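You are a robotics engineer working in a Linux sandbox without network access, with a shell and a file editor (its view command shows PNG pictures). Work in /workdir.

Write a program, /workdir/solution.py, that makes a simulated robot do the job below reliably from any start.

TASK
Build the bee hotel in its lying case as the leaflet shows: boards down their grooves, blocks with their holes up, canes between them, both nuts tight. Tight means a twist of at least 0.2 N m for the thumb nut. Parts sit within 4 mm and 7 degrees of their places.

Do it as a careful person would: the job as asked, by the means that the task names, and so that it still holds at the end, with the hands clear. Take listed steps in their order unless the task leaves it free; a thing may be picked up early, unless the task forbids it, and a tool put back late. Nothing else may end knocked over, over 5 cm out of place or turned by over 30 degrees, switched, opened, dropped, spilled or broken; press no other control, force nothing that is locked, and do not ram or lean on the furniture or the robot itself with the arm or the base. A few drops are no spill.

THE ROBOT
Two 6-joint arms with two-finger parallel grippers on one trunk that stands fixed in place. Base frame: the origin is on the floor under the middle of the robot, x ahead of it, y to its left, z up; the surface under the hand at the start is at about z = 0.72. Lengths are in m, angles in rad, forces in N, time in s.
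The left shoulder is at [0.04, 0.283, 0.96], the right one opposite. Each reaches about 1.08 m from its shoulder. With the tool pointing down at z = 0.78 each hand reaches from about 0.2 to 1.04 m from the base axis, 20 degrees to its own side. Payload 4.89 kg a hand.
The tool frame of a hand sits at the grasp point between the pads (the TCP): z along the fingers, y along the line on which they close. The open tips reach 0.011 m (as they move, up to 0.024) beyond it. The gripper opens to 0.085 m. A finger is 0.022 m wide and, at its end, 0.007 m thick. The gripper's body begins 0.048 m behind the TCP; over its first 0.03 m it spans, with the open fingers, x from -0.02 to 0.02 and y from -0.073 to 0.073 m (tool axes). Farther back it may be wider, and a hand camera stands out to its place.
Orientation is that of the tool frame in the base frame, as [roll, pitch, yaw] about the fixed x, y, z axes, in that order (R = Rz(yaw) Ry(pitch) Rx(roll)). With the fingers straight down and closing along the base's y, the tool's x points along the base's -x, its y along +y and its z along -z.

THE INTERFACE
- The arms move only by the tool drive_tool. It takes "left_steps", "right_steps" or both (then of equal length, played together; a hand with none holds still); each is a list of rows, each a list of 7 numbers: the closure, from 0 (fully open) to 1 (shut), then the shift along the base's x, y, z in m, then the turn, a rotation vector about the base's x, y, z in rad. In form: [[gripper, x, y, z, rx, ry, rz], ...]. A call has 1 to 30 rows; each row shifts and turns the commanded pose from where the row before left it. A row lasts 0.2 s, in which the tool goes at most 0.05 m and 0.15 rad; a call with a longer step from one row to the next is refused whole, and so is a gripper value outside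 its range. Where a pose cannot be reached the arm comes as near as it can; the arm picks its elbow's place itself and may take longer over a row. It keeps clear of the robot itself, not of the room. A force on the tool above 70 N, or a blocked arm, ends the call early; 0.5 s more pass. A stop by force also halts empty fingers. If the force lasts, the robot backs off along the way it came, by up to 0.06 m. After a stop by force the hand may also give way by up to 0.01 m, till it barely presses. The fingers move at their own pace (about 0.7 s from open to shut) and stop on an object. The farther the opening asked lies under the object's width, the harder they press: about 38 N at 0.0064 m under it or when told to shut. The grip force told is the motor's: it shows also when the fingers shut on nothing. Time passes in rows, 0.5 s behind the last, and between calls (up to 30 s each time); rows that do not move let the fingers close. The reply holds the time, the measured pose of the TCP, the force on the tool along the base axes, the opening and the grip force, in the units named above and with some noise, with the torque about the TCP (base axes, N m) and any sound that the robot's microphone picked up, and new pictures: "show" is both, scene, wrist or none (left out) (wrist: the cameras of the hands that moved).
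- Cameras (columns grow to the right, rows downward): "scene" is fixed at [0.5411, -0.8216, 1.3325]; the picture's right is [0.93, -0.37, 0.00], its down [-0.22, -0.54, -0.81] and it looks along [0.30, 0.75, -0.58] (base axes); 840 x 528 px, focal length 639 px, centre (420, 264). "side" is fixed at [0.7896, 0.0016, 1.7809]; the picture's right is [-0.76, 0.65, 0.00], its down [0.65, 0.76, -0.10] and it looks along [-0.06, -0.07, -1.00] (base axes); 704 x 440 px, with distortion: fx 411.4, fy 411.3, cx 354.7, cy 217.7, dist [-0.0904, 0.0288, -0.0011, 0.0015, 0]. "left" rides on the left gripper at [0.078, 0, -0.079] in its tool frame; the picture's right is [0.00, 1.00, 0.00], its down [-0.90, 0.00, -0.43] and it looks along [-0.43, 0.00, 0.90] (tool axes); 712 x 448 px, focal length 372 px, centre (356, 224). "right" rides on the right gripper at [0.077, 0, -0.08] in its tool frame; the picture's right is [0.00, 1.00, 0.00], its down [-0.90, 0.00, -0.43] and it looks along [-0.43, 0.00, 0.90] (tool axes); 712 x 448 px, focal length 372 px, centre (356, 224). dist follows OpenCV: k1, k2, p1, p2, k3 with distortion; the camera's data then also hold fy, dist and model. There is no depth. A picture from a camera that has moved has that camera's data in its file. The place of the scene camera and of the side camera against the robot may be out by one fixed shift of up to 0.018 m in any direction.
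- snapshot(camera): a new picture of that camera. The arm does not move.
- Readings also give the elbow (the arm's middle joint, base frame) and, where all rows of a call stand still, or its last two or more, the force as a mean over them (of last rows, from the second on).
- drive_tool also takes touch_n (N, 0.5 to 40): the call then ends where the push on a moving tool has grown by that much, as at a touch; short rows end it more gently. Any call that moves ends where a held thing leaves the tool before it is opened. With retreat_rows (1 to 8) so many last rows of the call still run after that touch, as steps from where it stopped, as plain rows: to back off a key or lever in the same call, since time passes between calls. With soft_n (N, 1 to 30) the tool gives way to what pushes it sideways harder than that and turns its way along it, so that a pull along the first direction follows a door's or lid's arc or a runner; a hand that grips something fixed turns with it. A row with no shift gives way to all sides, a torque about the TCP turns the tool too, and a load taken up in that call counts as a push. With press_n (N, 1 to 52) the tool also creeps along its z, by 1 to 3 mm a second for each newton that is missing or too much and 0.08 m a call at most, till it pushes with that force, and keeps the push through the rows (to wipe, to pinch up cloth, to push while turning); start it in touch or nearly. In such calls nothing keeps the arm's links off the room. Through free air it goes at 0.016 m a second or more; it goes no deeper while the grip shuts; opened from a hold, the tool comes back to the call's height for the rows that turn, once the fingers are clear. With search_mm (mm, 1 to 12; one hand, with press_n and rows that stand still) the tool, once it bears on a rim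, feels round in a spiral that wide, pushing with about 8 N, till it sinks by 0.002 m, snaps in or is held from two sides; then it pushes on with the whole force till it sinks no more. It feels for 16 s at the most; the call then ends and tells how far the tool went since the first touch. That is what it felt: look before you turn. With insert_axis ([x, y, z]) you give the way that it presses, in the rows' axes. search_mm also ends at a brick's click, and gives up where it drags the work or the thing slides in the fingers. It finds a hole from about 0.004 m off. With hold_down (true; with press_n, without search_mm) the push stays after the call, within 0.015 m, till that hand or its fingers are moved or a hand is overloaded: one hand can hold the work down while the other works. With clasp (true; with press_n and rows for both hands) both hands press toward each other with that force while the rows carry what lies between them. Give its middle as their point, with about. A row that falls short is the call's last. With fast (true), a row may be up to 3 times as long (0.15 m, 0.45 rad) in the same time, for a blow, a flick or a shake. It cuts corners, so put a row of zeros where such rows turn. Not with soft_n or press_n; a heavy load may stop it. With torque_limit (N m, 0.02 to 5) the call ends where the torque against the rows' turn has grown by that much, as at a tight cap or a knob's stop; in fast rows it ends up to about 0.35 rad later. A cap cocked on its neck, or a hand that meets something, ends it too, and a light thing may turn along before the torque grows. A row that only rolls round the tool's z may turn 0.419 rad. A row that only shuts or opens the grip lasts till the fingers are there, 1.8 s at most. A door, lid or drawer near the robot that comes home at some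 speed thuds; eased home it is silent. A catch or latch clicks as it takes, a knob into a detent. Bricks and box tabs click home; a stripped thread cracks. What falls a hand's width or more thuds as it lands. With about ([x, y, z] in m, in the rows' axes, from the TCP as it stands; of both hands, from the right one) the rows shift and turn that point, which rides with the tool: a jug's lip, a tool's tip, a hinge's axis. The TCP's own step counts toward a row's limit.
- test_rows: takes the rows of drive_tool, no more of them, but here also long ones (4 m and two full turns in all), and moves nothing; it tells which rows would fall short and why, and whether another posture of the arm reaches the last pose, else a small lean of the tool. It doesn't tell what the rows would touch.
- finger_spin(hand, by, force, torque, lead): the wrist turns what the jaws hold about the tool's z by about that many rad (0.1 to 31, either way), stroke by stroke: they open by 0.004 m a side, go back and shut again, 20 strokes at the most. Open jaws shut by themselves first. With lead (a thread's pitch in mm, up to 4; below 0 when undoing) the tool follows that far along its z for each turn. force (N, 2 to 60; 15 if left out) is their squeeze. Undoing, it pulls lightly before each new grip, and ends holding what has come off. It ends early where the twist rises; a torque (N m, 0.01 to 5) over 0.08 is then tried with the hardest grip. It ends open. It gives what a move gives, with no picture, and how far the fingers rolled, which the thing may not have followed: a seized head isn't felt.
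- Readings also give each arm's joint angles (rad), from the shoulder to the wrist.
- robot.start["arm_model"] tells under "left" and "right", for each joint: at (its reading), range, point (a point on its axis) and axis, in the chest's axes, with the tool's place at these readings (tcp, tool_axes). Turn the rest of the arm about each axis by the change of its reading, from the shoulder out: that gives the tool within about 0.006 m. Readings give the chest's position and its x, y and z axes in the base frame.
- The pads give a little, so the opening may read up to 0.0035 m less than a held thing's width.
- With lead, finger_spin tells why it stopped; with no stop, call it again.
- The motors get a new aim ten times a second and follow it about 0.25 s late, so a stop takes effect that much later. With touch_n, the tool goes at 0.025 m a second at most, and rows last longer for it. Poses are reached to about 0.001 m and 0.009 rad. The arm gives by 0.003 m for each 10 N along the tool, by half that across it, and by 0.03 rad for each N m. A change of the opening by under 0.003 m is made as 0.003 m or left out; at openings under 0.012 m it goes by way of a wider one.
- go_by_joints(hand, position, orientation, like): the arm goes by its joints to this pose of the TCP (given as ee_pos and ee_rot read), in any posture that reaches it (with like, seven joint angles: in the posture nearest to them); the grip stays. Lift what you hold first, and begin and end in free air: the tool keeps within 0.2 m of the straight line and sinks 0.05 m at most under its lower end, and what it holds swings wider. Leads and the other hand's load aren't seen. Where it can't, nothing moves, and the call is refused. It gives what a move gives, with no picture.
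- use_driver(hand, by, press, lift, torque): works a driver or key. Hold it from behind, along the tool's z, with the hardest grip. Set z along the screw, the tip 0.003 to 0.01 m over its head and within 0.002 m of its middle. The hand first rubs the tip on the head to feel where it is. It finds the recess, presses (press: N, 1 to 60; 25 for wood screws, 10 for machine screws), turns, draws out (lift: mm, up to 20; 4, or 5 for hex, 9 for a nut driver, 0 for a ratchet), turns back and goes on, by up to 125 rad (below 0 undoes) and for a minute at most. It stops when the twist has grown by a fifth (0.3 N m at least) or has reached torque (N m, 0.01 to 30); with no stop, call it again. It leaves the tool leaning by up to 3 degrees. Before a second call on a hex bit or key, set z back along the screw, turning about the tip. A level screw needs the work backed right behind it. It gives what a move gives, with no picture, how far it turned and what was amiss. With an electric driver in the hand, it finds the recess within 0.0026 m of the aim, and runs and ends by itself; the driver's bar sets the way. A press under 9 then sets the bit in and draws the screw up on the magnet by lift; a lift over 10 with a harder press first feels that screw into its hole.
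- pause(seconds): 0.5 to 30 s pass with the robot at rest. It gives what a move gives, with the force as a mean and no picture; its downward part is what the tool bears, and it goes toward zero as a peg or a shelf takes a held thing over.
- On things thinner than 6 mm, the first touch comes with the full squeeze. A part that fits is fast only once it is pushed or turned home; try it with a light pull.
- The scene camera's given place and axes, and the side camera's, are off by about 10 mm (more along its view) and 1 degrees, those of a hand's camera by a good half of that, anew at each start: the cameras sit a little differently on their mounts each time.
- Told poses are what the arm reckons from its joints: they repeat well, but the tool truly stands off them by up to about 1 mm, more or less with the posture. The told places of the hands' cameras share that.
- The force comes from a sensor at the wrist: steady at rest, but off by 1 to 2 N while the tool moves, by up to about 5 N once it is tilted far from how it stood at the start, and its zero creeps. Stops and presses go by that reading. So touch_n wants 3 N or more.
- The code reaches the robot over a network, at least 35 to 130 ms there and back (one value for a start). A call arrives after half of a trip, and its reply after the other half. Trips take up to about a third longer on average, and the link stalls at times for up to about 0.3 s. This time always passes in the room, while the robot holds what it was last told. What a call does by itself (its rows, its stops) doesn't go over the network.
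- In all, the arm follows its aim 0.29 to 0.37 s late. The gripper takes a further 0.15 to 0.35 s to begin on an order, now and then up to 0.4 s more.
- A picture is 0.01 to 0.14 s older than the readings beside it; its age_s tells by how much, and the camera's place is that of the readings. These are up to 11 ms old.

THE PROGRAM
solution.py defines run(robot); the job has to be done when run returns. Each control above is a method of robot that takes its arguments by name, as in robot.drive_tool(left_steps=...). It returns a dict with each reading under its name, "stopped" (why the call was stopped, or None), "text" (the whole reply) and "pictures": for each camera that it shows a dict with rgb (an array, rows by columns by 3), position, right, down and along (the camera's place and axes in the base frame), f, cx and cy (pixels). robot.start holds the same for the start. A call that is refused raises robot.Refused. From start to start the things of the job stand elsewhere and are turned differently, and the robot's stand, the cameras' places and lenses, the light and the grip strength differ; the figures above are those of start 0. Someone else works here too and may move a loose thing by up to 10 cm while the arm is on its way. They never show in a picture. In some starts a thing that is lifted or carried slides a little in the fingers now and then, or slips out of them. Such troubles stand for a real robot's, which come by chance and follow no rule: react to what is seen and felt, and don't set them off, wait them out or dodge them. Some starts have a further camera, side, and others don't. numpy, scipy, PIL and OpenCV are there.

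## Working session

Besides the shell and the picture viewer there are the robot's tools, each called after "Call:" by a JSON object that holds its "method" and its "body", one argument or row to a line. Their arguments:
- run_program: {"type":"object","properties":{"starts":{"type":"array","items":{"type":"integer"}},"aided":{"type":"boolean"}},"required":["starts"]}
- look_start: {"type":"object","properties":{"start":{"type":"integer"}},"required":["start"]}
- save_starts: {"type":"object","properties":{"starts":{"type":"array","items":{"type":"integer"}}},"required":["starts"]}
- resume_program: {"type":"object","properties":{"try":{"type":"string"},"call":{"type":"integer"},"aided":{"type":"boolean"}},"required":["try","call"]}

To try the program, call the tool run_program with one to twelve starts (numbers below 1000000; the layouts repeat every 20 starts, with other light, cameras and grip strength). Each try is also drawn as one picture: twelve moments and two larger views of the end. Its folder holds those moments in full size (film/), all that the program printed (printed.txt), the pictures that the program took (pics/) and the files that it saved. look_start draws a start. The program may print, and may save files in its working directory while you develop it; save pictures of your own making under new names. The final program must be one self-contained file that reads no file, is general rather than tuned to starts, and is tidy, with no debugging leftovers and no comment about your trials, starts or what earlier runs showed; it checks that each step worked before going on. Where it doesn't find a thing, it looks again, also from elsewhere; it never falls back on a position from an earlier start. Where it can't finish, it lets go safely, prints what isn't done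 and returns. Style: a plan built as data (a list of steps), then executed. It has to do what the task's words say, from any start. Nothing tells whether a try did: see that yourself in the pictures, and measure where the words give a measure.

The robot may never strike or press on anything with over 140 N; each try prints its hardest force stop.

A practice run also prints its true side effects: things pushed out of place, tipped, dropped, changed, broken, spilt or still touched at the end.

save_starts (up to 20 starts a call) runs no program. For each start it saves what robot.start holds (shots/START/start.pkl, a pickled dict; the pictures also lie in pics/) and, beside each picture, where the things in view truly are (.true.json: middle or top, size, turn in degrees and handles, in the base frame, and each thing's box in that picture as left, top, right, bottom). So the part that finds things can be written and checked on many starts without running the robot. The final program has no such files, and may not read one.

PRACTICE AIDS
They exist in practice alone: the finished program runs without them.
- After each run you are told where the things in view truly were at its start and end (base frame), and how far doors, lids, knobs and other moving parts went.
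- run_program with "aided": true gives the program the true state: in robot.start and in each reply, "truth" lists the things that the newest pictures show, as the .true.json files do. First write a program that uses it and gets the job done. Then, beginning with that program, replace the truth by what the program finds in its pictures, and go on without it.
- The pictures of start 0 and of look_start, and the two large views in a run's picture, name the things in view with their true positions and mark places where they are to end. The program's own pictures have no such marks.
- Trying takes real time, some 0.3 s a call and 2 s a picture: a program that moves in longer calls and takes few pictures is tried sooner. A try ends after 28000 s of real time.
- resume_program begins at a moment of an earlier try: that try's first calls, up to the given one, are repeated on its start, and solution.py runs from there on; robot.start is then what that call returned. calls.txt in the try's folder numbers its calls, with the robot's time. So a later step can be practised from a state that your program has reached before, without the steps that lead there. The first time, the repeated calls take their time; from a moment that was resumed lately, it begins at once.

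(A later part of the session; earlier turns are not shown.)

```bash
cd /workdir; cat src/60_build.py src/90_plan.py; cat dev/x2.py dev/trace.py dev/lib.py
```

```text
# ------------------------------------------------------------------------------------------------
# The work
# ------------------------------------------------------------------------------------------------
CARRY = TABLE + 0.082             # the height at which a carried part's foot passes over everything
PARKING = {"left": (0.38, 0.27, 1.0), "right": (0.45, -0.45, 1.0)}
LOOKOUTS = {"left": [(0.55, 0.18), (0.78, 0.18)], "right": [(0.55, -0.15), (0.55, -0.45), (0.8, -0.45), (0.78, -0.15)]}
CALIBRATION_VIEWS = [(2.4, 0.1, (0, 0)), (1.3, 0.06, (0.02, 0)), (0, 0.14, (0.05, 0.07)), (0, 0.05, (0.045, 0)),
                     (0, 0.14, (0.05, -0.07)), (-1.3, 0.06, (0.02, 0)), (-2.4, 0.1, (0.02, 0))]
CASE_MIDDLE = (0, 0.09, 0.06)

Choice = namedtuple("Choice", "cost arm thing grip pick place")


class Trouble(Exception):
    """Something did not go as meant; the step is begun anew."""


def raised(pose, height):
    return shifted(pose, height * UP)


class Builder:
    def __init__(self, robot):
        self.left, self.right = self.arms = Arm(robot, "left"), Arm(robot, "right")
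        self.bench = Bench()
        self.held = None

    # Moving about ----------------------------------------------------------------------------
    def go(self, arm, *targets, **options):
        if not arm.move(*targets, **options):
            raise Trouble(f"the {arm.name} hand did not get there ({arm.stopped})")

    def park(self, arm):
        parking = tool_pose(PARKING[arm.name])
        if np.linalg.norm(arm.aim[:3, 3] - parking[:3, 3]) > 0.01:
            self.go(arm, parking)

    def visit(self, arm, pose):
        """Takes a picture from a pose, the other arm being out of the way."""
        self.park(self.left if arm is self.right else self.right)
        self.go(arm, pose, rest=3)
        return arm.look()

    # Looking ---------------------------------------------------------------------------------
    def scan(self, arm):
        return [self.visit(arm, tool_pose((x, y, 1.0))) for x, y in LOOKOUTS[arm.name]]

    def get_bearings(self):
        """Finds the case, calibrates both cameras on it, and then notes where the parts are."""
        bench, survey = self.bench, []
        for arm in self.right, self.left:
            views = self.scan(arm)
            arm.camera.table_tone = table_tone(views)
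            if bench.case is None and not bench.find_case(views):
                raise Trouble("the case is not to be seen")
            middle = apply(bench.case.pose, CASE_MIDDLE)
            close = [self.visit(arm, arm.viewpoint(middle, *how)) for how in CALIBRATION_VIEWS]
            bench.case.pose, support = calibrate(arm.camera, bench.case.pose, close)
            if support < SURE:
                bench.case = None
                raise Trouble(f"the {arm.name} camera is not calibrated")
            bench.sides[arm is self.left] = table_side(views, arm.side)
            survey += views
        bench.loose = []
        for kind in CLAY, TIMBER, CANE, GABLE, NUT, SHELF, DIVIDER:
            bench.take_stock(kind, survey)
        for shelf in [thing for thing in bench.loose if thing.kind is SHELF][:1]:
            bench.rack = Thing(RACK, shelf.pose)

    # Choosing how to take a part -------------------------------------------------------------
    def effort(self, arm, tool, lift):
        """How awkward a pose is for an arm, with the way up from it; infinite where it won't do."""
        cost = 0.0
        for pose in tool, raised(tool, lift):
            spare, roll, forearm = arm.posture(pose)
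            if not arm.reaches(pose) or arm.side * (forearm[1] - self.bench.sides[arm is self.left]) > 0.045:
                return np.inf
            cost += 0.02 * roll ** 2 + max(0.0, 0.02 - spare) * 10
        return cost if arm.side * (PARKING["right" if arm is self.left else "left"][1] - tool[1, 3]) < -0.15 else np.inf

    def best_pick(self, arm, thing, grip):
        options = [(np.inf, None)]
        for pose in alike(thing.kind, thing.pose):
            tool = pose @ grip.hold
            cost = self.effort(arm, tool, 0.025)
            if cost < np.inf:
                room = clearance(tool, grip.width + 0.016, self.bench.things(thing))
                options.append((cost + max(0.0, 0.012 - room) * 60 if room > 0.002 else np.inf, pose))
        return min(options, key=lambda option: option[0])

    def drop_height(self, kind, tool, grip):
        """How far above its seat a part has to be let go for the fingers to stay clear."""
        things = [self.bench.case, *self.bench.contents()]
        for height in np.arange(0, 0.0131 if kind is CANE else 0.001, 0.001):
            if min(clearance(raised(tool, height), grip.width + more, things) for more in (0, 0.006)) > 0.0008:
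                return height
        return np.inf

    def best_place(self, arm, kind, grip, seat):
        options = [(np.inf, None)]
        for pose in alike(kind, seat):
            tool = self.bench.case.pose @ pose @ grip.hold
            cost = self.effort(arm, tool, CARRY - TABLE - pose[2, 3])
            if cost < np.inf:
                options.append((cost + 50 * self.drop_height(kind, tool, grip), pose))
        return min(options, key=lambda option: option[0])

    def choose(self, step, things):
        """The easiest way to take one of the things to the step's seat, or None."""
        best = Choice(np.inf, *[None] * 5)
        for grip in sorted(filter(step.suits, GRIPS[step.kind]), key=lambda grip: grip.cost):
            for arm in self.arms:
                if grip.cost - 1 > best.cost:
                    return best
                place_cost, place = self.best_place(arm, step.kind, grip, step.seat)
                for thing in things if place_cost < np.inf else ():
                    pick_cost, pick = self.best_pick(arm, thing, grip)
                    cost = grip.cost + place_cost + pick_cost - 2 * thing.position[1]
                    if cost < best.cost:
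                        best = Choice(cost, arm, thing, grip, pick, place)
        return best if best.cost < np.inf else None

    # Taking a part ---------------------------------------------------------------------------
    def pick(self, choice):
        arm, thing, grip = choice.arm, choice.thing, choice.grip
        thing.pose = choice.pick
        arm.opening = min(OPEN, grip.width + 0.03)
        lift = CARRY - thing.position[2]
        planned = thing.pose
        if not self.bench.track(thing, self.visit(arm, arm.within_reach(raised(planned @ grip.hold, lift)))):
            raise Trouble(f"the {thing.kind.name} is not where it was")
        arm.opening = grip.width + 0.016
        tool = thing.pose @ grip.hold
        self.go(arm, raised(tool, 0.028), step=0.02)
        self.go(arm, tool, step=0.005, rest=2, touch_n=5)
        if not self.bench.track(thing, arm.look()):
            raise Trouble(f"the {thing.kind.name} is not between the fingers")
        self.in_hand = inverse(grip.hold)
        self.in_hand[:3, 3] += (inverse(arm.pose) @ thing.pose - self.in_hand)[:3, 3] * [1, 0, 1]
        arm.set_fingers(max(0.0, grip.width - 0.009))
        if abs(arm.gap - grip.width + 0.001) > 0.003:
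            raise Trouble(f"the fingers did not close on the {thing.kind.name}")
        self.bench.loose.remove(thing)
        self.held = thing
        self.go(arm, raised(tool, 0.025), step=0.008)
        self.go(arm, arm.within_reach(raised(tool, lift)))

    def feel_out(self, arm):
        """Measures in one picture how the held part sits in the fingers and where the case is."""
        view, part = arm.look(), self.held
        start = self.in_hand
        part.pose, support, _ = fit(part.kind.shape, view.tool @ start, [view], (), (10, 6, 4, 2.5, 2),
                                    lambda _, x: view.tool @ twist(x) @ start, (0.004, 0.0003, 0.004, 0.002, 0.05, 0.002))
        part.quality = support
        self.in_hand = inverse(view.tool) @ part.pose
        if not self.bench.track_case(view, [part]):
            raise Trouble("the case is not to be seen")

    def insert(self, step, choice):
        arm, seat, bench = choice.arm, choice.place, self.bench

        def goal(height):
            return bench.case.pose @ raised(seat, height) @ inverse(self.in_hand)

        self.go(arm, goal(CARRY - TABLE - seat[2, 3]), rest=2)
        self.feel_out(arm)
        rim = step.rim * MM - seat[2, 3]
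        drop = self.drop_height(step.kind, goal(0), choice.grip)
        for attempt in range(4):
            self.go(arm, goal(rim + 0.014), step=0.01)
            self.go(arm, goal(rim + 0.004), step=0.002, rest=2)
            self.feel_out(arm)
            self.go(arm, goal(rim + 0.008), step=0.004)
            if arm.move(goal(rim + 0.002), goal(rim - 0.005), step=0.0015, touch_n=3):
                break
        else:
            raise Trouble(f"the {step.label} does not go in")
        if step.kind is NUT:
            return
        arm.move(goal(drop + 0.004), step=0.005, touch_n=8)
        arm.move(goal(drop - 0.002 * (drop == 0)), step=0.0015, touch_n=4)
        arm.set_fingers(choice.grip.width + 0.006)
        self.held = None
        bench.built[step.label] = Thing(step.kind, seat)
        self.go(arm, goal(CARRY - TABLE - seat[2, 3]), step=0.015)

    def do(self, step):
        choice = self.choose(step, [thing for thing in self.bench.loose if thing.kind is step.kind])
        if choice is None:
            raise Trouble(f"no way to take the {step.label}")
        self.pick(choice)
        self.insert(step, choice)


# ------------------------------------------------------------------------------------------------
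# The plan
# ------------------------------------------------------------------------------------------------
Step = namedtuple("Step", "label kind seat rim suits")


def seat_at(x, y, z, yaw=0.0):
    return flat(x * MM, y * MM, yaw, z * MM)


def any_grip(grip):
    return True


def upright(grip):
    return grip.lean == 0


def across(grip):
    return grip.lean == 0 and grip.width > 0.045


PLAN = [
    Step("shelf", SHELF, seat_at(0, 85, FLOOR), WALL, any_grip),
    Step("left divider", DIVIDER, seat_at(-30, 39.5, FLOOR, np.pi / 2), WALL, any_grip),
    Step("right divider", DIVIDER, seat_at(30, 39.5, FLOOR, np.pi / 2), WALL, any_grip),
    Step("lower timber block", TIMBER, seat_at(-59.5, 19.6, FLOOR), WALL, across),
    Step("upper timber block", TIMBER, seat_at(59.5, 59.4, FLOOR), WALL, across),
    Step("upper clay block", CLAY, seat_at(-59.5, 58.8, FLOOR), 72, across),
    Step("lower clay block", CLAY, seat_at(59.5, 20.2, FLOOR), 72, across),
    *(Step(f"cane {number}", CANE, seat_at(x, y, FLOOR), 74 if number > 2 else WALL, upright) for number, (x, y) in
      enumerate([(-12.8, 13.2), (-12.8, 65.8), (12.8, 13.2), (12.8, 65.8), (-12.8, 39.5), (12.8, 39.5)], 1)),
    Step("gable", GABLE, seat_at(0, 110, POST), STUD, upright),
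]


def run(robot):
    builder = Builder(robot)
    builder.get_bearings()
    for step in PLAN:
        try:
            builder.do(step)
        except Trouble as trouble:
            print("Not done:", step.label, "-", trouble)
            return

def _feel(self, arm):
    view, part = arm.look(), self.held
    part.pose = view.tool @ self.in_hand
    if not self.bench.track_case(view, [part]): raise Trouble("the case is not to be seen")
Builder.feel_out = _feel
def _insert(self, step, choice):
    arm, seat0, bench = choice.arm, choice.place, self.bench
    off = np.eye(4)
    def goal(height): return bench.case.pose @ raised(seat0 @ off, height) @ inverse(self.in_hand)
    self.go(arm, goal(CARRY - TABLE - seat0[2, 3]), rest=3); self.feel_out(arm)
    rim = step.rim * MM - seat0[2, 3]
    Y = [(0,y,0) for y in (.5,-.5,1,-1,1.6,-1.6)]
    trials = {'shelf': Y + [(2.5,0,0),(-2.5,0,0)], 'left divider': Y + [(1,0,0),(-1,0,0),(2,0,0),(-2,0,0)],
              'lower timber block': [(1,0,0),(-1,0,0),(2,0,0),(-2,0,0)], 'upper clay block': [(0,1.5,0),(0,-1.5,0)]}.get(step.label, [])
    corr = np.zeros(6)
    def fixed(h): g = goal(h); return frame(turn(corr[3:]) @ g[:3, :3], g[:3, 3] + corr[:3])
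    def trim(h, gain):
        g = goal(h); corr[:] += gain * np.r_[g[:3, 3] - arm.pose[:3, 3], .5 * rotation_between(arm.pose, g)]
    self.go(arm, fixed(rim + 0.012), step=0.004, rest=2); trim(rim + .012, 1)
    for dx, dy, da in trials + [(0,0,0)] * 3:
        off = flat(dx * MM, dy * MM, da * MM)
        self.go(arm, fixed(rim + 0.013), step=0.006); self.go(arm, fixed(rim + 0.007), step=0.002, rest=2); trim(rim + .007, .6); self.feel_out(arm)
        self.go(arm, fixed(rim + .002), step=0.002, rest=3); F0, M0 = arm.force, arm.torque; P = _p(inverse(seat0) @ inverse(bench.case.pose) @ arm.pose @ self.in_hand)
        arm.move(fixed(rim - 0.0035), step=0.002, rest=3)
        ok = arm.force[2] - F0[2] < 1.5
        _w('RESULT', step.label, (dx, dy, da), ok, P, _p(inverse(seat0) @ inverse(bench.case.pose) @ arm.pose @ self.in_hand), _f(arm.force - F0, 1), _f(arm.torque - M0, 1, 2), 'case', _f(bench.case.position))
        if ok and (dx, dy, da) == (0, 0, 0): break
    else: raise Trouble('no')
    drop = self.drop_height(step.kind, bench.case.pose @ seat0 @ choice.grip.hold, choice.grip)
    ok = arm.move(fixed(drop + 0.004), step=0.004, rest=2, touch_n=10)
    arm.move(fixed(drop - 0.002 * (drop == 0)), step=0.0015, touch_n=4)
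    _w('RESULT down', ok, drop, _p(inverse(seat0) @ inverse(bench.case.pose) @ arm.pose @ self.in_hand))
    arm.set_fingers(choice.grip.width + 0.006)
    self.held = None
    bench.built[step.label] = Thing(step.kind, seat0)
    self.go(arm, goal(CARRY - TABLE - seat0[2, 3]), step=0.015, rest=2); arm.look()
Builder.insert = _insert


# ---- development trace
import pickle, time, traceback, sys
_LOG = open('log.txt', 'w'); _PICS = []; _S = {'calls': 0, 't': 0.0, 'b': None}
def _w(*a):
    print(f"[{_S['calls']:4d} {_S['t']:6.1f}]", *a, file=_LOG, flush=True)
def _f(v, k=1000, n=1): return '(' + ' '.join(f'{x*k:.{n}f}' for x in v) + ')'
def _p(T): return _f(T[:3, 3]) + _f(Rotation.from_matrix(T[:3, :3]).as_rotvec(), 1000, 0)
class _Robot:
    def __init__(s, r): s._r = r; s.start = r.start; s.Refused = r.Refused
    def __getattr__(s, n):
        def call(**k):
            _S['calls'] += 1
            rep = getattr(s._r, n)(**k); _S['t'] = rep.get('t', _S['t']); _S['truth'] = rep.get('truth') or _S.get('truth')
            if n not in ('drive_tool', 'snapshot'): _w(n, k, rep['stopped'], '|', ' / '.join(l for l in rep['text'].split('\n') if not l.startswith(('left_', 'right_', 'chest', 't:'))))
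            elif n == 'drive_tool':
                more = [l for l in rep['text'].split('\n') if l and not l.startswith(('left_', 'right_', 'chest', 't:')) and 'joints allow' not in l]
                _S['more'] = ' / '.join(more)[:260]
            return rep
        return call
_drive = Arm.drive
def _drive2(s, poses, **o):
    ok = _drive(s, poses, **o); b = _S['b']; e = ''
    if b.held is not None and b.bench.case is not None and hasattr(b, 'in_hand'): e = 'part ' + _p(inverse(b.bench.case.pose) @ s.pose @ b.in_hand)
    _w(f'  {s.name[0]} n{len(poses)}', o or '', _f(s.pose[:3, 3]), 'err', _f(s.pose[:3, 3] - poses[-1][:3, 3]), _f(rotation_between(poses[-1], s.pose), 1000, 0), 'F', _f(s.force, 1), 'M', _f(s.torque, 1, 2), f'g{s.gap*1e3:.1f}/{s.squeeze:.0f}', e, _S.get('more', ''))
    return ok
Arm.drive = _drive2
_look = Arm.look
def _look2(s):
    v = _look(s); b = _S['b']
    _PICS.append(dict(call=_S['calls'], hand=s.name, tool=s.pose, gap=s.gap, truth=_S.get('truth'), mount=s.camera.mount.copy(), tone=s.camera.table_tone, case=b.bench.case and b.bench.case.pose,
                      loose=[(t.kind.name, t.pose) for t in b.bench.loose], built={k: (t.kind.name, t.pose) for k, t in b.bench.built.items()}, held=b.held and (b.held.kind.name, getattr(b, 'in_hand', None))))
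    _w('  look', s.name); return v
Arm.look = _look2
def _wrap(cls, name, say):
    if not hasattr(cls, name): return
    f = getattr(cls, name)
    def g(s, *a, **k):
        t0 = time.process_time()
        try: r = f(s, *a, **k)
        except Trouble as e:
            if not getattr(e, 'told', 0): _w('TROUBLE', name, e); e.told = 1; _S.setdefault('troubles', []).append(f"{_S['calls']}:{e}")
            raise
        m = say(s, r, *a)
        if m: _w(name, m, f'cpu {time.process_time()-t0:.1f}')
        return r
    setattr(cls, name, g)
_wrap(Builder, 'get_bearings', lambda s, r: f'sides {s.bench.sides} mounts {_f(s.left.camera.mount)} {_f(s.right.camera.mount)} ' + ' '.join(f'{t.kind.name}{_f(t.position[:2],1000,0)}{t.quality:.2f}' for t in s.bench.loose))
_wrap(Builder, 'choose', lambda s, r, step, *a: f'==== {step.label}: ' + (f'{r.arm.name} {r.thing.kind.name} {_f(r.thing.position[:2])} lean {np.degrees(r.grip.lean):.0f} cost {r.cost:.2f}' if r else 'none'))
_wrap(Builder, 'feel_out', lambda s, r, arm, *a: f'hand q{s.held.quality:.2f} {_p(s.in_hand @ frame(FINGERS_DOWN))} case q{s.bench.case.quality:.2f} {_p(s.bench.case.pose)} part {_p(inverse(s.bench.case.pose) @ s.held.pose)}')
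_wrap(Bench, 'track', lambda s, r, t, v: f'{t.kind.name} {r} q{t.quality:.2f} {_p(t.pose)}')
for _n in ('pick', 'insert', 'do'): _wrap(Builder, _n, lambda *a: '')
_init = Builder.__init__
def _init2(s, *a): _S['b'] = s; _init(s, *a)
Builder.__init__ = _init2
_run = run
def run(robot):
    try: _run(_Robot(robot))
    except Exception: _w(traceback.format_exc()); print(traceback.format_exc()[-600:])
    pickle.dump(_PICS, open('views.pkl', 'wb')); print('troubles', _S.get('troubles'))
from common import *
import time
np.set_printoptions(precision=3,suppress=True,linewidth=170)
for f in sorted(glob.glob('/workdir/src/*.py')): exec(compile(open(f).read(),f,'exec'))
KINDS={'hotel case':CASE,'grooved shelf':SHELF,'divider':DIVIDER,'timber block':TIMBER,'clay block':CLAY,'bamboo cane':CANE,'yellow gable':GABLE,'thumb nut':NUT}
def tthing(t):
    k=KINDS[t['name']]; T=flat(*t['centre'][:2],np.radians(t['yaw']),t['foot_top_z'][0])
    return Thing(k,T@flat(0,{CASE:-.0895,GABLE:-.0225}.get(k,0)))
def mkview(pic,cam,tool,gap,**kw):
    v=View(pic,cam,gap); v.tool=tool; v.rgb=pic['rgb']; v.__dict__.update(kw); return v
def old(run,s):
    D=pickle.load(open(f'/workdir/runs/{run}_start{s}/log.pkl','rb')); C={h:Camera() for h in ('left','right')}; V=[]
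    for l in D['log']:
        h=l['hand']
        if run=='006': V.append(mkview(l['pic'],C[h],l['tool'],l['gap'],tag=l['tag'],hand=h))
        else: V.append(mkview(l['rep']['pictures'][h],C[h],frame(Rot.from_euler('xyz',l['move'][h+'_ee_rot']).as_matrix(),l['move'][h+'_ee_pos']),OPEN,tag=l['tag'],hand=h))
    cal=pickle.load(open('/workdir/dev/'+('cal6.pkl' if run=='006' else 'cal.pkl'),'rb'))
    for h in C:
        C[h].mount[:]=cal[s,h][0]+(0 if run=='006' else np.r_[0,-.0013,.0027,0,0,0])
        P=np.array([(x,y,.72) for x in np.arange(.46,.85,.01) for y in np.arange(-.55,.33,.01)]); ref=[]
        for v in V:
            if v.tag=='survey' and v.hand==h: u=v.project(P); ref.append(v.tones_at(u[v.inside(u)]))
        C[h].table_tone=np.median(np.concatenate(ref),0)
    return V,C,[tthing(t) for t in (D['truth'] if run=='006' else truth(s%20))]
OLD=[('006',s) for s in (2,5,26,50,72,99)]+[('004',s) for s in (0,1,23,44,65,88,113,134,155,177)]
def draw(v,things,others=(),k=2):
    im=cv2.resize(v.rgb,None,fx=k,fy=k,interpolation=cv2.INTER_CUBIC).clip(0,255).astype(np.uint8)
    for sh,T in things:
        e=Edges(v,sh,T,[o for o in others if o[1] is not T],2)
        for u,s,o in zip(v.project(apply(T,e.points)),e.strength,e.offsets):
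            cv2.circle(im,tuple(int(round(a)) for a in (u+.5)*k-.5),1,(0,0,255) if s*np.exp(-.5*o*o)>.4 else (255,0,0),-1)
    return im
def rect(v,T,z,ext,res):
    X,Y=np.meshgrid(np.arange(ext[0],ext[1],res),np.arange(ext[3],ext[2],-res))
    return sample(v.rgb,v.project(apply(T,np.dstack([X,Y,0*X+z])*MM)))
BYNAME={k.name:k for k in KINDS.values()}
class Run:
    def __init__(s,name):
        s.dir=glob.glob(f'/workdir/runs/{name}*')[0] if '_' not in name else f'/workdir/runs/{name}'; s.meta=pickle.load(open(s.dir+'/views.pkl','rb'))
    def at(s,call): return s.view(min(range(len(s.meta)),key=lambda i:abs(s.meta[i]['call']-call)))
    def view(s,i,cam=None):
        m=s.meta[i]; f=sorted((x for x in glob.glob(s.dir+'/pics/*.png') if '/000_' not in x),key=lambda x:int(x.split('/')[-1].split('_')[0]))[i][:-4]; pic=json.load(open(f+'.json')); pic['rgb']=np.array(Image.open(f+'.png').convert('RGB'))
        if cam is None: cam=Camera(); cam.mount=m['mount'].copy(); cam.table_tone=m['tone']
        return mkview(pic,cam,m['tool'],m['gap'],m=m,hand=m['hand'])
```

```bash
cd /workdir; grep RESULT runs/010_start*/log.txt | cut -c1-260
```

```text
runs/010_start10/log.txt:[  58  130.5] RESULT shelf (0, 0.5, 0) True (-0.3 0.0 51.9)(-0 2 -1) (-0.5 0.0 46.4)(-0 2 -1) (-0.2 -0.2 0.6) (0.02 -0.02 0.02) case (629.7 -72.0 719.9)
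runs/010_start10/log.txt:[  63  137.4] RESULT shelf (0, -0.5, 0) True (-0.9 -0.1 52.3)(-0 2 -1) (-0.8 -0.4 46.3)(-0 2 -1) (-0.3 -0.4 0.0) (0.06 -0.05 0.01) case (629.6 -71.9 720.0)
runs/010_start10/log.txt:[  68  144.5] RESULT shelf (0, 1, 0) True (-0.3 0.7 52.6)(-0 2 -1) (-0.1 0.8 46.5)(-0 2 -1) (-0.3 -0.2 0.2) (0.02 -0.04 0.00) case (629.7 -71.8 720.0)
runs/010_start10/log.txt:[  73  151.6] RESULT shelf (0, -1, 0) True (-0.1 -0.5 52.0)(-0 2 -1) (0.0 -0.5 46.9)(-0 2 -1) (-0.2 -0.3 0.0) (0.05 -0.05 0.01) case (629.8 -71.6 720.1)
runs/010_start10/log.txt:[  78  158.5] RESULT shelf (0, 1.6, 0) True (-0.0 2.2 52.6)(-0 2 -1) (0.0 1.6 47.2)(-1 -0 -3) (-1.8 -0.3 1.0) (-0.04 0.07 -0.06) case (629.5 -71.9 720.0)
runs/010_start10/log.txt:[  83  165.3] RESULT shelf (0, -1.6, 0) True (-0.3 -1.7 52.1)(1 2 0) (0.4 -1.3 47.1)(1 2 0) (-0.2 -0.3 0.0) (0.04 0.00 -0.01) case (629.8 -71.8 720.1)
runs/010_start10/log.txt:[  88  172.4] RESULT shelf (2.5, 0, 0) True (2.2 0.2 52.0)(1 2 -0) (2.4 0.2 46.9)(1 2 -0) (-0.1 1.0 -0.1) (-0.05 0.00 -0.01) case (629.6 -71.8 720.0)
runs/010_start10/log.txt:[  93  179.4] RESULT shelf (-2.5, 0, 0) True (-2.7 0.3 52.1)(1 2 -1) (-2.7 0.2 46.6)(6 -5 -2) (0.2 0.2 0.7) (-0.02 0.00 0.00) case (629.9 -72.3 720.0)
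runs/010_start10/log.txt:[  98  186.5] RESULT shelf (0, 0, 0) True (0.6 -0.2 51.8)(4 -5 -1) (0.3 -0.3 46.6)(4 -5 -1) (-0.2 -0.2 -0.1) (0.02 -0.05 0.00) case (629.7 -71.9 720.1)
runs/010_start10/log.txt:[ 100  191.6] RESULT down True 0.0 (0.7 -0.2 -0.1)(5 -4 -3)
runs/010_start10/log.txt:[ 119  218.6] RESULT left divider (0, 0.5, 0) False (0.1 0.6 52.0)(1 -1 3) (0.4 0.5 47.0)(-0 -4 1) (0.1 0.3 2.5) (0.08 0.09 -0.02) case (629.4 -72.1 719.9)
runs/010_start10/log.txt:[ 124  225.7] RESULT left divider (0, -0.5, 0) False (0.4 -1.0 51.8)(-1 -2 3) (0.5 -0.4 47.0)(2 -2 3) (0.8 -0.4 1.5) (0.00 0.05 0.01) case (629.7 -72.1 720.0)
runs/010_start10/log.txt:[ 129  232.8] RESULT left divider (0, 1, 0) True (0.5 0.6 51.8)(-0 -2 2) (0.7 0.8 47.2)(1 -3 3) (0.2 0.9 1.0) (-0.06 0.09 -0.02) case (629.4 -72.2 720.1)
runs/010_start10/log.txt:[ 134  239.7] RESULT left divider (0, -1, 0) True (-0.6 -1.3 52.0)(0 -2 3) (-0.7 -1.0 47.0)(2 -2 3) (0.5 0.2 0.2) (-0.07 0.07 -0.01) case (629.5 -72.0 720.0)
runs/010_start10/log.txt:[ 139  246.8] RESULT left divider (0, 1.6, 0) False (0.1 1.6 52.3)(-1 -2 -2) (0.1 1.5 47.3)(1 -3 -7) (0.3 0.6 2.4) (0.04 0.07 -0.02) case (629.5 -71.9 720.0)
runs/010_start10/log.txt:[ 144  253.9] RESULT left divider (0, -1.6, 0) True (-0.2 -1.7 52.2)(-0 -2 -6) (-0.6 -1.5 47.5)(2 -2 -4) (0.5 -0.7 0.7) (-0.04 0.10 0.02) case (629.5 -72.1 719.9)
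runs/010_start10/log.txt:[ 149  260.9] RESULT left divider (1, 0, 0) True (1.0 0.2 52.2)(-0 4 -3) (0.8 0.1 47.5)(-0 4 -3) (0.1 0.1 -0.3) (-0.01 -0.01 0.00) case (629.6 -72.0 719.9)
runs/010_start10/log.txt:[ 154  268.0] RESULT left divider (-1, 0, 0) True (-1.5 -0.2 51.6)(-0 4 -3) (-1.7 -0.0 46.6)(-0 4 -3) (0.0 0.3 -0.3) (-0.04 -0.02 0.00) case (629.4 -71.8 720.0)
runs/010_start10/log.txt:[ 159  275.2] RESULT left divider (2, 0, 0) False (1.4 -0.2 51.9)(-0 4 -2) (1.5 0.1 47.5)(2 2 -2) (1.0 0.0 2.0) (-0.02 0.00 0.01) case (629.5 -71.8 720.1)
runs/010_start10/log.txt:[ 164  282.3] RESULT left divider (-2, 0, 0) True (-1.7 0.1 52.3)(1 4 6) (-2.2 -0.2 46.4)(1 2 6) (-1.1 0.1 0.8) (-0.02 -0.01 -0.01) case (629.7 -71.9 719.9)
runs/010_start10/log.txt:[ 169  289.4] RESULT left divider (0, 0, 0) True (-0.7 -0.5 52.2)(-0 3 -2) (-1.0 -0.6 47.1)(-0 3 -2) (0.1 0.0 0.2) (0.00 0.01 0.00) case (629.5 -71.8 720.1)
runs/010_start10/log.txt:[ 171  294.4] RESULT down True 0.0 (-1.1 -0.3 -0.3)(-0 3 -2)
runs/010_start3/log.txt:[  58  132.8] RESULT shelf (0, 0.5, 0) True (0.0 1.1 52.4)(0 -2 5) (-0.0 0.4 46.6)(-2 -2 3) (-0.1 -0.1 -0.4) (0.03 0.09 -0.05) case (600.0 -107.0 720.1)
runs/010_start3/log.txt:[  63  140.1] RESULT shelf (0, -0.5, 0) True (0.1 0.1 51.8)(0 -2 5) (0.0 -0.1 46.4)(0 -2 5) (-0.4 -0.2 1.1) (0.03 -0.08 0.00) case (600.0 -107.1 720.0)
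runs/010_start3/log.txt:[  68  147.1] RESULT shelf (0, 1, 0) False (0.0 0.9 51.9)(0 -2 5) (0.1 0.5 47.5)(-2 -2 2) (-0.8 -0.2 1.5) (0.03 -0.02 -0.06) case (600.1 -107.2 720.0)
runs/010_start3/log.txt:[  73  154.4] RESULT shelf (0, -1, 0) True (0.4 -0.6 52.8)(-0 0 -5) (0.5 -0.6 47.1)(-0 0 -5) (0.1 -0.7 0.7) (0.08 0.02 -0.02) case (600.1 -107.1 720.2)
runs/010_start3/log.txt:[  78  161.8] RESULT shelf (0, 1.6, 0) True (-0.1 1.7 51.7)(-0 0 -4) (-0.5 0.9 46.3)(-4 2 -4) (-1.4 -0.3 0.0) (-0.03 -0.02 0.01) case (599.8 -106.9 720.2)
runs/010_start3/log.txt:[  83  168.8] RESULT shelf (0, -1.6, 0) True (-0.2 -2.2 52.1)(-2 2 -2) (-0.1 -2.0 46.5)(-2 2 -2) (0.4 0.7 0.3) (-0.07 0.06 -0.01) case (600.0 -107.2 720.1)
runs/010_start3/log.txt:[  88  175.8] RESULT shelf (2.5, 0, 0) True (2.1 0.2 52.3)(-2 2 -2) (2.2 0.4 46.5)(-2 2 -2) (-0.2 -0.2 0.6) (0.01 -0.02 0.01) case (600.1 -106.8 720.1)
runs/010_start3/log.txt:[  93  183.1] RESULT shelf (-2.5, 0, 0) False (-2.8 -0.0 52.2)(-2 2 -2) (-2.7 -0.1 48.1)(-1 5 -2) (0.4 -1.3 3.1) (0.13 0.06 0.00) case (600.1 -107.0 720.2)
runs/010_start3/log.txt:[  98  190.3] RESULT shelf (0, 0, 0) True (-0.2 0.8 52.2)(-2 2 -2) (-0.6 0.6 46.5)(-2 2 -2) (0.1 0.2 -0.9) (-0.03 0.03 0.00) case (600.2 -106.9 720.1)
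runs/010_start3/log.txt:[ 100  195.3] RESULT down True 0.0 (-0.1 -0.0 -0.3)(-2 0 -2)
runs/010_start3/log.txt:[ 119  225.0] RESULT left divider (0, 0.5, 0) True (0.6 0.1 52.1)(-2 0 4) (-0.2 0.2 46.5)(-2 0 4) (-0.5 0.5 0.5) (-0.06 0.00 -0.01) case (600.9 -106.8 720.2)
runs/010_start3/log.txt:[ 124  232.0] RESULT left divider (0, -0.5, 0) True (-0.2 -0.7 52.0)(0 0 2) (-0.5 -0.6 46.6)(-2 0 4) (0.5 -0.8 -0.3) (-0.08 0.10 0.05) case (601.2 -106.8 720.2)
runs/010_start3/log.txt:[ 129  239.0] RESULT left divider (0, 1, 0) True (0.0 0.2 52.0)(-6 0 -2) (-0.4 0.4 46.4)(-4 2 -3) (0.2 1.0 -0.7) (0.00 0.11 -0.04) case (601.1 -106.7 720.3)
runs/010_start3/log.txt:[ 134  246.2] RESULT left divider (0, -1, 0) True (0.0 -1.2 51.9)(-2 0 -3) (-0.1 -1.4 46.7)(-4 0 -1) (0.2 -1.0 -0.3) (0.01 0.07 0.04) case (601.0 -106.4 720.1)
runs/010_start3/log.txt:[ 139  253.5] RESULT left divider (0, 1.6, 0) True (0.5 1.2 51.9)(-3 -3 -1) (0.2 1.2 46.6)(-2 -4 -2) (-1.0 -0.5 0.1) (0.16 -0.06 -0.03) case (601.2 -106.6 720.2)
runs/010_start3/log.txt:[ 144  260.7] RESULT left divider (0, -1.6, 0) True (0.5 -1.0 55.2)(2 4 -3) (0.1 -1.4 46.3)(1 -4 -1) (-0.8 -2.5 -7.0) (-0.06 -0.44 0.11) case (601.1 -106.3 720.3)
runs/010_start3/log.txt:[ 149  267.8] RESULT left divider (1, 0, 0) True (1.2 0.0 52.3)(-2 -4 -3) (0.9 -0.2 47.1)(-2 -2 -3) (-0.7 -0.3 -1.0) (0.02 0.10 0.01) case (601.0 -107.0 720.3)
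runs/010_start3/log.txt:[ 154  275.2] RESULT left divider (-1, 0, 0) True (-0.6 0.3 51.7)(-2 -3 -0) (-0.6 -0.1 46.3)(-2 -3 -0) (0.4 0.1 -0.7) (-0.01 0.07 0.00) case (601.3 -107.0 719.9)
runs/010_start3/log.txt:[ 159  282.2] RESULT left divider (2, 0, 0) True (1.9 0.6 53.0)(6 2 -1) (2.4 0.5 46.9)(6 2 -1) (1.4 0.3 -1.7) (0.08 0.05 0.02) case (601.6 -106.8 720.1)
runs/010_start3/log.txt:[ 164  289.4] RESULT left divider (-2, 0, 0) True (-1.5 0.4 51.7)(6 -2 1) (-1.4 0.4 46.2)(6 -2 1) (-0.1 0.0 -0.8) (0.00 -0.07 0.00) case (603.4 -105.7 720.0)
runs/010_start3/log.txt:[ 169  296.4] RESULT left divider (0, 0, 0) True (0.2 0.1 52.3)(6 -2 -0) (0.2 0.3 46.6)(6 -2 -0) (-0.5 -0.9 -0.3) (0.14 -0.07 0.00) case (603.1 -105.5 720.4)
runs/010_start3/log.txt:[ 171  301.1] RESULT down True 0.0 (0.2 0.3 6.4)(-2 0 1)
runs/010_start3/log.txt:[ 191  334.1] RESULT right divider (0, 0, 0) False (-0.0 -0.5 51.8)(0 -2 -3) (0.2 -0.1 47.6)(2 2 -6) (-0.7 1.2 2.1) (0.03 -0.02 -0.05) case (601.8 -106.4 720.2)
runs/010_start3/log.txt:[ 196  341.1] RESULT right divider (0, 0, 0) True (-0.4 0.5 52.1)(1 -1 -4) (-0.0 0.5 46.7)(2 0 -5) (-0.3 0.4 0.6) (0.06 -0.03 -0.03) case (601.9 -106.4 720.1)
runs/010_start3/log.txt:[ 198  346.1] RESULT down True 0.0 (-0.2 0.6 0.1)(-0 0 -4)
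runs/010_start3/log.txt:[ 217  371.8] RESULT lower timber block (1, 0, 0) False (1.6 -0.3 51.4)(1 -4 -2) (0.7 0.1 47.8)(1 -2 -3) (0.7 0.7 3.2) (0.12 0.13 0.00) case (601.9 -106.5 720.0)
runs/010_start3/log.txt:[ 222  378.8] RESULT lower timber block (-1, 0, 0) True (-0.7 0.3 52.1)(1 -4 -3) (-0.6 0.6 46.4)(1 -4 -3) (0.0 0.2 0.4) (-0.04 0.00 0.00) case (601.8 -106.5 720.3)
runs/010_start3/log.txt:[ 227  385.8] RESULT lower timber block (2, 0, 0) False (1.9 -0.2 51.9)(1 -4 -3) (2.3 0.6 49.8)(3 -7 -5) (-1.7 0.0 6.3) (-0.08 -0.01 -0.03) case (601.8 -106.7 720.2)
runs/010_start3/log.txt:[ 232  392.8] RESULT lower timber block (-2, 0, 0) True (-1.4 0.3 51.7)(2 -4 -3) (-1.4 -0.0 46.0)(2 -4 -3) (-0.4 0.4 0.5) (-0.05 -0.04 0.00) case (602.0 -106.4 720.2)
runs/010_start3/log.txt:[ 237  399.8] RESULT lower timber block (0, 0, 0) True (0.3 -0.3 52.2)(-2 5 -2) (0.4 0.2 46.2)(-0 5 -2) (-0.1 1.2 -0.7) (-0.13 -0.08 0.01) case (601.7 -106.6 720.4)
runs/010_start3/log.txt:[ 239  405.0] RESULT down True 0.0 (-0.2 0.2 0.2)(-0 5 -2)
runs/010_start3/log.txt:[ 258  431.9] RESULT upper timber block (0, 0, 0) True (-0.6 -0.0 51.5)(-0 2 1) (-0.8 -0.0 45.7)(-0 2 1) (0.1 0.4 -0.3) (-0.07 0.02 0.01) case (601.9 -106.4 719.9)
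runs/010_start3/log.txt:[ 260  436.7] RESULT down True 0.0 (-0.4 -0.1 0.6)(-0 2 1)
runs/010_start3/log.txt:[ 279  461.6] RESULT upper clay block (0, 1.5, 0) True (-0.3 2.2 65.6)(-0 1 -3) (0.0 2.0 60.3)(-0 1 -3) (0.2 0.2 0.5) (-0.02 0.02 0.00) case (601.9 -106.6 720.0)
runs/010_start3/log.txt:[ 284  468.6] RESULT upper clay block (0, -1.5, 0) False (-0.5 -1.6 65.3)(-0 1 -3) (-0.8 -1.3 61.6)(2 2 -3) (2.0 -0.3 3.0) (0.08 0.11 0.00) case (601.9 -106.6 720.1)
runs/010_start3/log.txt:[ 289  475.7] RESULT upper clay block (0, 0, 0) True (-0.2 -0.3 66.1)(-0 1 -3) (-0.2 -0.3 61.0)(-0 1 -3) (0.1 -0.1 0.3) (0.01 0.01 0.01) case (601.7 -106.8 720.3)
runs/010_start3/log.txt:[ 291  481.1] RESULT down True 0.0 (0.1 0.2 3.9)(-0 1 -3)
runs/010_start3/log.txt:[ 310  507.2] RESULT lower clay block (0, 0, 0) True (-0.0 -0.1 66.3)(-0 1 -4) (0.1 0.3 61.0)(-0 1 -4) (0.4 0.5 -0.1) (-0.06 0.06 0.01) case (601.7 -106.4 720.0)
runs/010_start3/log.txt:[ 312  512.9] RESULT down True 0.0 (-0.4 -0.3 0.3)(-0 1 -4)
runs/010_start3/log.txt:[ 332  542.6] RESULT cane 1 (0, 0, 0) True (-0.2 -0.0 51.3)(-2 0 2) (0.1 -0.5 47.0)(-2 -2 -1) (0.2 -0.3 1.2) (-0.15 0.01 -0.01) case (602.6 -105.6 720.3)
runs/010_start3/log.txt:[ 334  547.5] RESULT down True 0.0 (0.4 -0.5 -1.2)(-2 0 2)
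runs/010_start3/log.txt:[ 353  577.5] RESULT cane 2 (0, 0, 0) True (-0.4 0.2 52.1)(-2 2 5) (0.1 -0.3 46.0)(-2 2 5) (-0.1 -1.0 0.0) (-0.05 -0.02 0.01) case (602.9 -106.0 720.1)
runs/010_start3/log.txt:[ 355  582.5] RESULT down True 0.0 (0.4 -0.4 -0.3)(-2 2 5)
runs/010_start3/log.txt:[ 374  608.8] RESULT cane 3 (0, 0, 0) True (-0.3 -0.2 67.7)(-6 5 4) (-0.2 -0.2 63.1)(-6 5 4) (0.1 0.3 0.2) (-0.03 0.02 -0.01) case (602.8 -105.5 720.4)
runs/010_start3/log.txt:[ 376  614.6] RESULT down True 0.0 (-0.6 0.6 -0.8)(2 5 -5)
runs/010_start3/log.txt:[ 395  640.5] RESULT cane 4 (0, 0, 0) True (-0.0 -0.3 68.2)(-2 1 3) (-0.1 -0.4 63.0)(-2 1 3) (-0.5 -0.2 1.0) (0.04 -0.08 0.02) case (602.9 -105.7 720.1)
runs/010_start3/log.txt:[ 397  646.3] RESULT down True 0.0 (-0.1 -0.3 -0.4)(-4 1 3)
runs/010_start3/log.txt:[ 417  678.3] RESULT cane 5 (0, 0, 0) True (0.1 0.0 68.5)(-0 -5 1) (0.0 0.1 62.8)(-0 -5 1) (-0.1 0.3 0.2) (-0.04 -0.01 0.00) case (601.9 -106.5 720.0)
runs/010_start3/log.txt:[ 419  683.4] RESULT down True 0.008 (-0.1 0.3 7.7)(-0 -4 1)
runs/010_start3/log.txt:[ 438  709.8] RESULT cane 6 (0, 0, 0) True (-0.0 0.3 68.4)(6 0 -1) (0.1 0.2 62.7)(6 0 -1) (-0.7 0.3 -0.1) (-0.04 -0.11 -0.01) case (602.0 -106.4 720.0)
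runs/010_start3/log.txt:[ 440  713.2] RESULT down False 0.011 (0.5 -0.6 49.6)(-3 -5 1)
```

```bash
cd /workdir; awk -F'[][]' '{split($2,a," "); if (a[1]>=410) print}' runs/010_start3/log.txt | cut -c1-250 | head -70; ls runs/010_start3; cat dev/common.py
```

```text
[ 410  670.0]   r n8  (645.0 -89.0 880.1) err (1.0 3.1 -0.6) (9 0 -2) F (-0.5 0.0 -0.1) M (0.01 -0.06 0.02) g25.2/44 part (-16.6 40.5 81.4)(7 7 1569) 
[ 411  670.0]   look right
[ 411  670.0] feel_out hand q0.70 (1.9 0.0 78.6)(0 0 0) case q0.92 (601.6 -106.4 720.3)(0 -0 -1552) part (-17.3 41.6 81.3)(7 5 1572) cpu 0.1
[ 412  671.7]   r n4  (644.1 -89.5 884.2) err (1.4 3.3 -0.7) (9 0 1) F (-0.9 -0.1 0.1) M (0.01 -0.11 0.02) g25.2/43 part (-16.8 41.0 85.3)(7 7 1572) 
[ 413  672.6]   r n1  (642.2 -92.8 885.7) err (1.0 3.3 -1.0) (4 -5 2) F (-1.0 -0.6 0.2) M (0.08 -0.10 0.02) g25.2/43 part (-12.8 39.4 86.7)(3 -4 1572) 
[ 414  674.3]   r n5  (642.6 -92.7 879.6) err (1.4 3.4 -1.1) (4 -5 2) F (-0.9 -0.8 0.9) M (0.12 -0.10 0.04) g25.2/43 part (-12.9 39.8 80.6)(3 -4 1572) 
[ 415  674.3]   look right
[ 415  674.3] feel_out hand q0.70 (1.9 0.0 78.6)(0 0 0) case q0.93 (601.9 -106.5 720.0)(0 -0 -1552) part (-12.9 39.6 80.6)(4 -4 1572) cpu 0.1
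[ 416  676.4]   r n6  (642.7 -92.9 875.2) err (1.1 3.4 -0.4) (4 -6 2) F (-0.7 -0.7 0.4) M (0.09 -0.08 0.03) g25.2/43 part (-12.8 39.6 76.5)(3 -4 1572) 
[ 417  678.3]   r n6  (642.6 -92.8 869.5) err (1.0 3.5 -0.6) (4 -6 2) F (-0.8 -0.4 0.6) M (0.05 -0.09 0.03) g25.2/43 part (-12.9 39.5 70.8)(3 -4 1572) 
[ 417  678.3] RESULT cane 5 (0, 0, 0) True (0.1 0.0 68.5)(-0 -5 1) (0.0 0.1 62.8)(-0 -5 1) (-0.1 0.3 0.2) (-0.04 -0.01 0.00) case (601.9 -106.5 720.0)
[ 418  682.1]   r n15 {'touch_n': 10} (642.6 -92.9 818.8) err (1.0 3.4 -0.8) (4 -6 2) F (-0.3 -0.3 0.4) M (0.04 -0.02 0.04) g25.2/43 part (-12.8 39.5 20.1)(3 -4 1572) 
[ 419  683.4]   r n3 {'touch_n': 4} (642.6 -92.6 814.4) err (1.0 3.7 -1.2) (4 -5 2) F (-0.3 -0.2 0.6) M (0.02 -0.02 0.03) g25.2/43 part (-13.1 39.4 15.7)(3 -3 1572) 
[ 419  683.4] RESULT down True 0.008 (-0.1 0.3 7.7)(-0 -4 1)
[ 420  685.1]   r n1  (642.7 -92.6 814.4) err (1.1 3.7 -1.2) (1 2 2) F (-0.7 -0.7 0.6) M (0.09 -0.07 0.04) g30.4/0 part (-12.9 39.0 15.7)(-5 -0 1572) 
[ 421  687.1]   r n7  (644.4 -89.3 879.9) err (1.4 3.6 -0.8) (9 -2 1) F (-0.8 -1.1 0.3) M (0.14 -0.09 0.02) g30.4/0  
[ 422  687.1]   look right
[ 422  687.1] choose ==== cane 6: right cane (634.9 76.9) lean 0 cost 0.40 cpu 0.9
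[ 423  690.5]   r n8  (635.9 80.9 880.7) err (1.0 4.0 -0.8) (4 0 -0) F (-0.7 -0.3 0.8) M (0.04 -0.08 0.02) g54.5/0  
[ 424  690.5]   look right
[ 424  690.5] track cane True q0.77 (634.2 76.6 720.0)(0 0 776) cpu 0.0
[ 425  692.0]   r n3  (635.8 80.4 827.1) err (1.6 3.8 -0.4) (3 5 -4) F (-0.6 -0.3 1.3) M (0.03 -0.06 0.03) g40.5/0  
[ 426  694.3]   r n8 {'touch_n': 5} (635.4 80.3 798.7) err (1.2 3.7 -0.8) (3 5 -6) F (-0.7 -0.4 1.1) M (0.06 -0.07 0.04) g40.5/0  
[ 427  694.3]   look right
[ 427  694.3] track cane True q0.76 (634.3 76.4 720.0)(0 0 636) cpu 0.0
[ 428  696.5]   r n1  (635.4 80.3 798.9) err (1.2 3.7 -0.6) (3 5 -3) F (-0.9 -0.6 1.0) M (0.08 -0.11 0.03) g24.8/43  
[ 429  698.0]   r n4  (635.6 80.6 823.5) err (1.4 4.0 -1.0) (3 5 -3) F (-0.4 -0.8 0.2) M (0.11 -0.03 0.02) g24.8/43 part (-185.0 35.0 24.7)(0 8 2325) 
[ 430  699.1]   r n2  (635.4 80.5 880.2) err (1.2 3.9 -1.3) (3 5 -3) F (-0.8 -0.6 0.2) M (0.09 -0.08 0.03) g24.8/43 part (-184.9 34.8 81.4)(0 8 2325) 
[ 431  701.5]   r n8  (645.0 -114.1 880.2) err (1.1 3.8 -0.6) (5 2 -2) F (-0.4 0.0 0.2) M (-0.01 -0.02 0.02) g24.8/43 part (8.6 40.6 81.4)(4 5 1831) 
[ 432  701.5]   look right
[ 432  701.5] feel_out hand q0.76 (2.4 0.0 78.7)(0 0 0) case q0.91 (601.9 -106.5 720.2)(0 -0 -1553) part (8.8 40.5 81.2)(4 4 1834) cpu 0.1
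[ 433  703.1]   r n4  (645.2 -114.0 884.1) err (1.3 4.0 -0.8) (5 2 -1) F (-0.3 -0.3 0.9) M (0.04 -0.01 0.02) g24.8/43 part (8.4 40.8 85.2)(4 6 1832) 
[ 434  704.0]   r n1  (644.1 -118.2 886.2) err (1.6 3.8 -0.6) (8 3 -1) F (-0.4 0.0 0.2) M (-0.01 -0.02 0.02) g24.8/43 part (12.6 39.6 87.3)(4 6 1832) 
[ 435  705.8]   r n5  (644.2 -117.9 879.7) err (1.7 4.1 -1.1) (8 3 -1) F (-0.8 -0.8 0.7) M (0.11 -0.09 0.03) g24.8/43 part (12.3 39.7 80.8)(4 6 1832) 
[ 436  705.8]   look right
[ 436  705.8] feel_out hand q0.76 (2.4 0.0 78.7)(0 0 0) case q0.90 (602.0 -106.4 720.0)(0 -0 -1553) part (12.7 39.4 80.7)(4 4 1834) cpu 0.1
[ 437  707.9]   r n6  (644.0 -118.0 875.1) err (1.6 3.8 -0.6) (10 3 -2) F (-0.4 -0.6 0.5) M (0.08 -0.02 0.04) g24.8/43 part (12.6 39.4 76.4)(4 5 1831) 
[ 438  709.8]   r n6  (644.1 -118.0 869.4) err (1.7 3.8 -0.8) (10 3 -2) F (-1.1 -0.3 0.4) M (0.04 -0.13 0.03) g24.8/43 part (12.6 39.5 70.7)(4 5 1831) 
[ 438  709.8] RESULT cane 6 (0, 0, 0) True (-0.0 0.3 68.4)(6 0 -1) (0.1 0.2 62.7)(6 0 -1) (-0.7 0.3 -0.1) (-0.04 -0.11 -0.01) case (602.0 -106.4 720.0)
[ 439  711.9]   r n14 {'touch_n': 10} (644.7 -117.9 856.2) err (2.3 3.9 33.5) (2 -3 -1) F (0.0 -0.4 2.0) M (0.11 -0.08 0.03) g24.8/43 part (13.1 40.6 57.5)(1 -6 1832) stopped in row 6 (right hand): the force on the tool changed by as much as was aske
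[ 440  713.2]   r n26 {'touch_n': 4} (644.2 -118.1 856.3) err (1.8 3.7 37.6) (2 -4 0) F (-0.4 -0.5 0.9) M (0.08 -0.03 0.03) g24.8/43 part (13.3 40.2 57.6)(2 -6 1833) stopped in row 4 (right hand): the force on the tool changed by as much as was asked
[ 440  713.2] RESULT down False 0.011 (0.5 -0.6 49.6)(-3 -5 1)
[ 441  714.5]   r n1  (644.2 -118.2 856.3) err (1.8 3.6 0.2) (11 1 0) F (-0.2 -0.3 0.1) M (0.05 -0.01 0.02) g30.4/0 part (12.7 39.8 57.6)(7 3 1833) 
[ 442  716.0]   r n4  (645.3 -114.0 880.7) err (1.3 3.8 -0.0) (6 -1 1) F (-0.3 -0.7 0.6) M (0.10 -0.01 0.01) g30.4/0  
[ 443  716.0]   look right
[ 443  716.0] choose ==== gable: right gable (584.5 -332.4) lean 0 cost 0.67 cpu 0.0
[ 444  718.7]   r n9  (586.5 -328.8 836.2) err (1.1 3.4 -0.0) (9 -1 -2) F (-0.5 -0.4 0.8) M (0.04 -0.03 0.02) g58.4/0  
[ 445  718.7]   look right
[ 445  718.7] track gable True q0.93 (584.2 -332.3 720.0)(0 0 -1420) cpu 0.0
[ 446  720.2]   r n3  (586.5 -328.2 782.4) err (1.4 4.0 0.2) (9 -1 -2) F (-1.0 0.0 0.8) M (0.00 -0.12 0.03) g44.4/0  
[ 447  722.5]   r n8 {'touch_n': 5} (586.3 -328.3 754.4) err (1.2 3.9 0.2) (9 -1 -2) F (-0.7 -0.9 1.3) M (0.13 -0.07 0.02) g44.4/0  
[ 448  722.5]   look right
[ 448  722.5] track gable True q0.86 (583.9 -332.5 720.0)(0 0 -1420) cpu 0.0
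[ 449  724.6]   r n1  (586.3 -328.3 754.5) err (1.2 3.9 0.3) (9 -3 -2) F (-0.8 -0.9 1.4) M (0.10 -0.10 0.02) g28.0/43  
[ 450  726.1]   r n4  (585.9 -328.3 779.0) err (0.8 3.9 -0.2) (9 -1 -2) F (-0.9 -0.2 0.6) M (0.02 -0.10 0.01) g28.0/43 part (221.7 -22.9 24.8)(1 9 131) 
[ 451  727.2]   r n2  (586.1 -328.8 836.2) err (1.0 3.4 -0.0) (5 3 -2) F (-0.4 0.0 0.2) M (-0.02 -0.04 0.01) g28.0/44 part (222.3 -22.8 82.0)(-3 6 131) 
[ 452  729.9]   r n10  (715.5 -100.6 835.9) err (0.7 3.8 -0.3) (4 2 5) F (-1.1 0.1 0.3) M (-0.03 -0.14 0.02) g28.0/43 part (-3.9 110.7 81.7)(-2 4 5) 
[ 453  729.9]   look right
[ 453  729.9] TROUBLE feel_out the case is not to be seen
calls.txt
film
film.png
log.txt
pics
printed.txt
solution.py
views.pkl
import pickle, json, glob, numpy as np, cv2
from PIL import Image
def start(s): return pickle.load(open(f'/workdir/shots/{s}/start.pkl','rb'))
def truth(s):
    out=[]
    for f in glob.glob(f'/workdir/shots/{s}/pics/*.true.json'):
        for t in json.load(open(f))['things']:
            if not any(o['name']==t['name'] and np.allclose(o['centre'],t['centre'],atol=.002) for o in out): out.append(t)
    return sorted(out,key=lambda t:t['name'])
def save(name,img): Image.fromarray(np.clip(img,0,255).astype(np.uint8)).save('/workdir/view/'+name)
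def grid(ims,cols):
    h=max(i.shape[0] for i in ims); w=max(i.shape[1] for i in ims)
    rows=(len(ims)+cols-1)//cols
    g=np.zeros((rows*h,cols*w,3),np.uint8)
    for k,i in enumerate(ims):
        if i.ndim==2: i=np.dstack([i]*3)
        g[k//cols*h:k//cols*h+i.shape[0],k%cols*w:k%cols*w+i.shape[1]]=i
    return g
from scipy.spatial.transform import Rotation as Rot
from scipy.optimize import least_squares
def camRP(pic,x=None):
    R=np.c_[pic['right'],pic['down'],pic['along']]; U,_,V=np.linalg.svd(R); R=U@V; p=np.array(pic['position'])
    if x is not None: p=p+R@x[:3]; R=R@Rot.from_rotvec(x[3:6]).as_matrix()
    return R,p
def proj(pic,X,x=None):
    R,p=camRP(pic,x); c=(np.asarray(X)-p)@R
    return c[...,:2]/c[...,2:]*pic['f']+[pic['cx']-.5,pic['cy']-.5]
def ortho(pic,x,o,yaw,z,ext,res):
    xs=np.arange(ext[0],ext[1],res); ys=np.arange(ext[3],ext[2],-res); X,Y=np.meshgrid(xs,ys)
    c,s=np.cos(yaw),np.sin(yaw)
    uv=proj(pic,np.dstack([o[0]+c*X-s*Y,o[1]+s*X+c*Y,np.full_like(X,z)]),x).astype(np.float32)
    return cv2.remap(pic['rgb'],uv[...,0],uv[...,1],cv2.INTER_CUBIC)
def pics(path): return [list(l['rep']['pictures'].values())[0] for l in pickle.load(open(path,'rb'))]
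def projd(pic,X):
    R,p=camRP(pic); c=(np.asarray(X)-p)@R; x,y=c[...,0]/c[...,2],c[...,1]/c[...,2]
    if 'dist' in pic:
        k1,k2,p1,p2,k3=pic['dist']; r=x*x+y*y; g=1+k1*r+k2*r*r+k3*r**3
        x,y=x*g+2*p1*x*y+p2*(r+2*x*x),y*g+p1*(r+2*y*y)+2*p2*x*y
    return np.stack([x*pic['f']+pic['cx'],y*pic.get('fy',pic['f'])+pic['cy']],-1)
```

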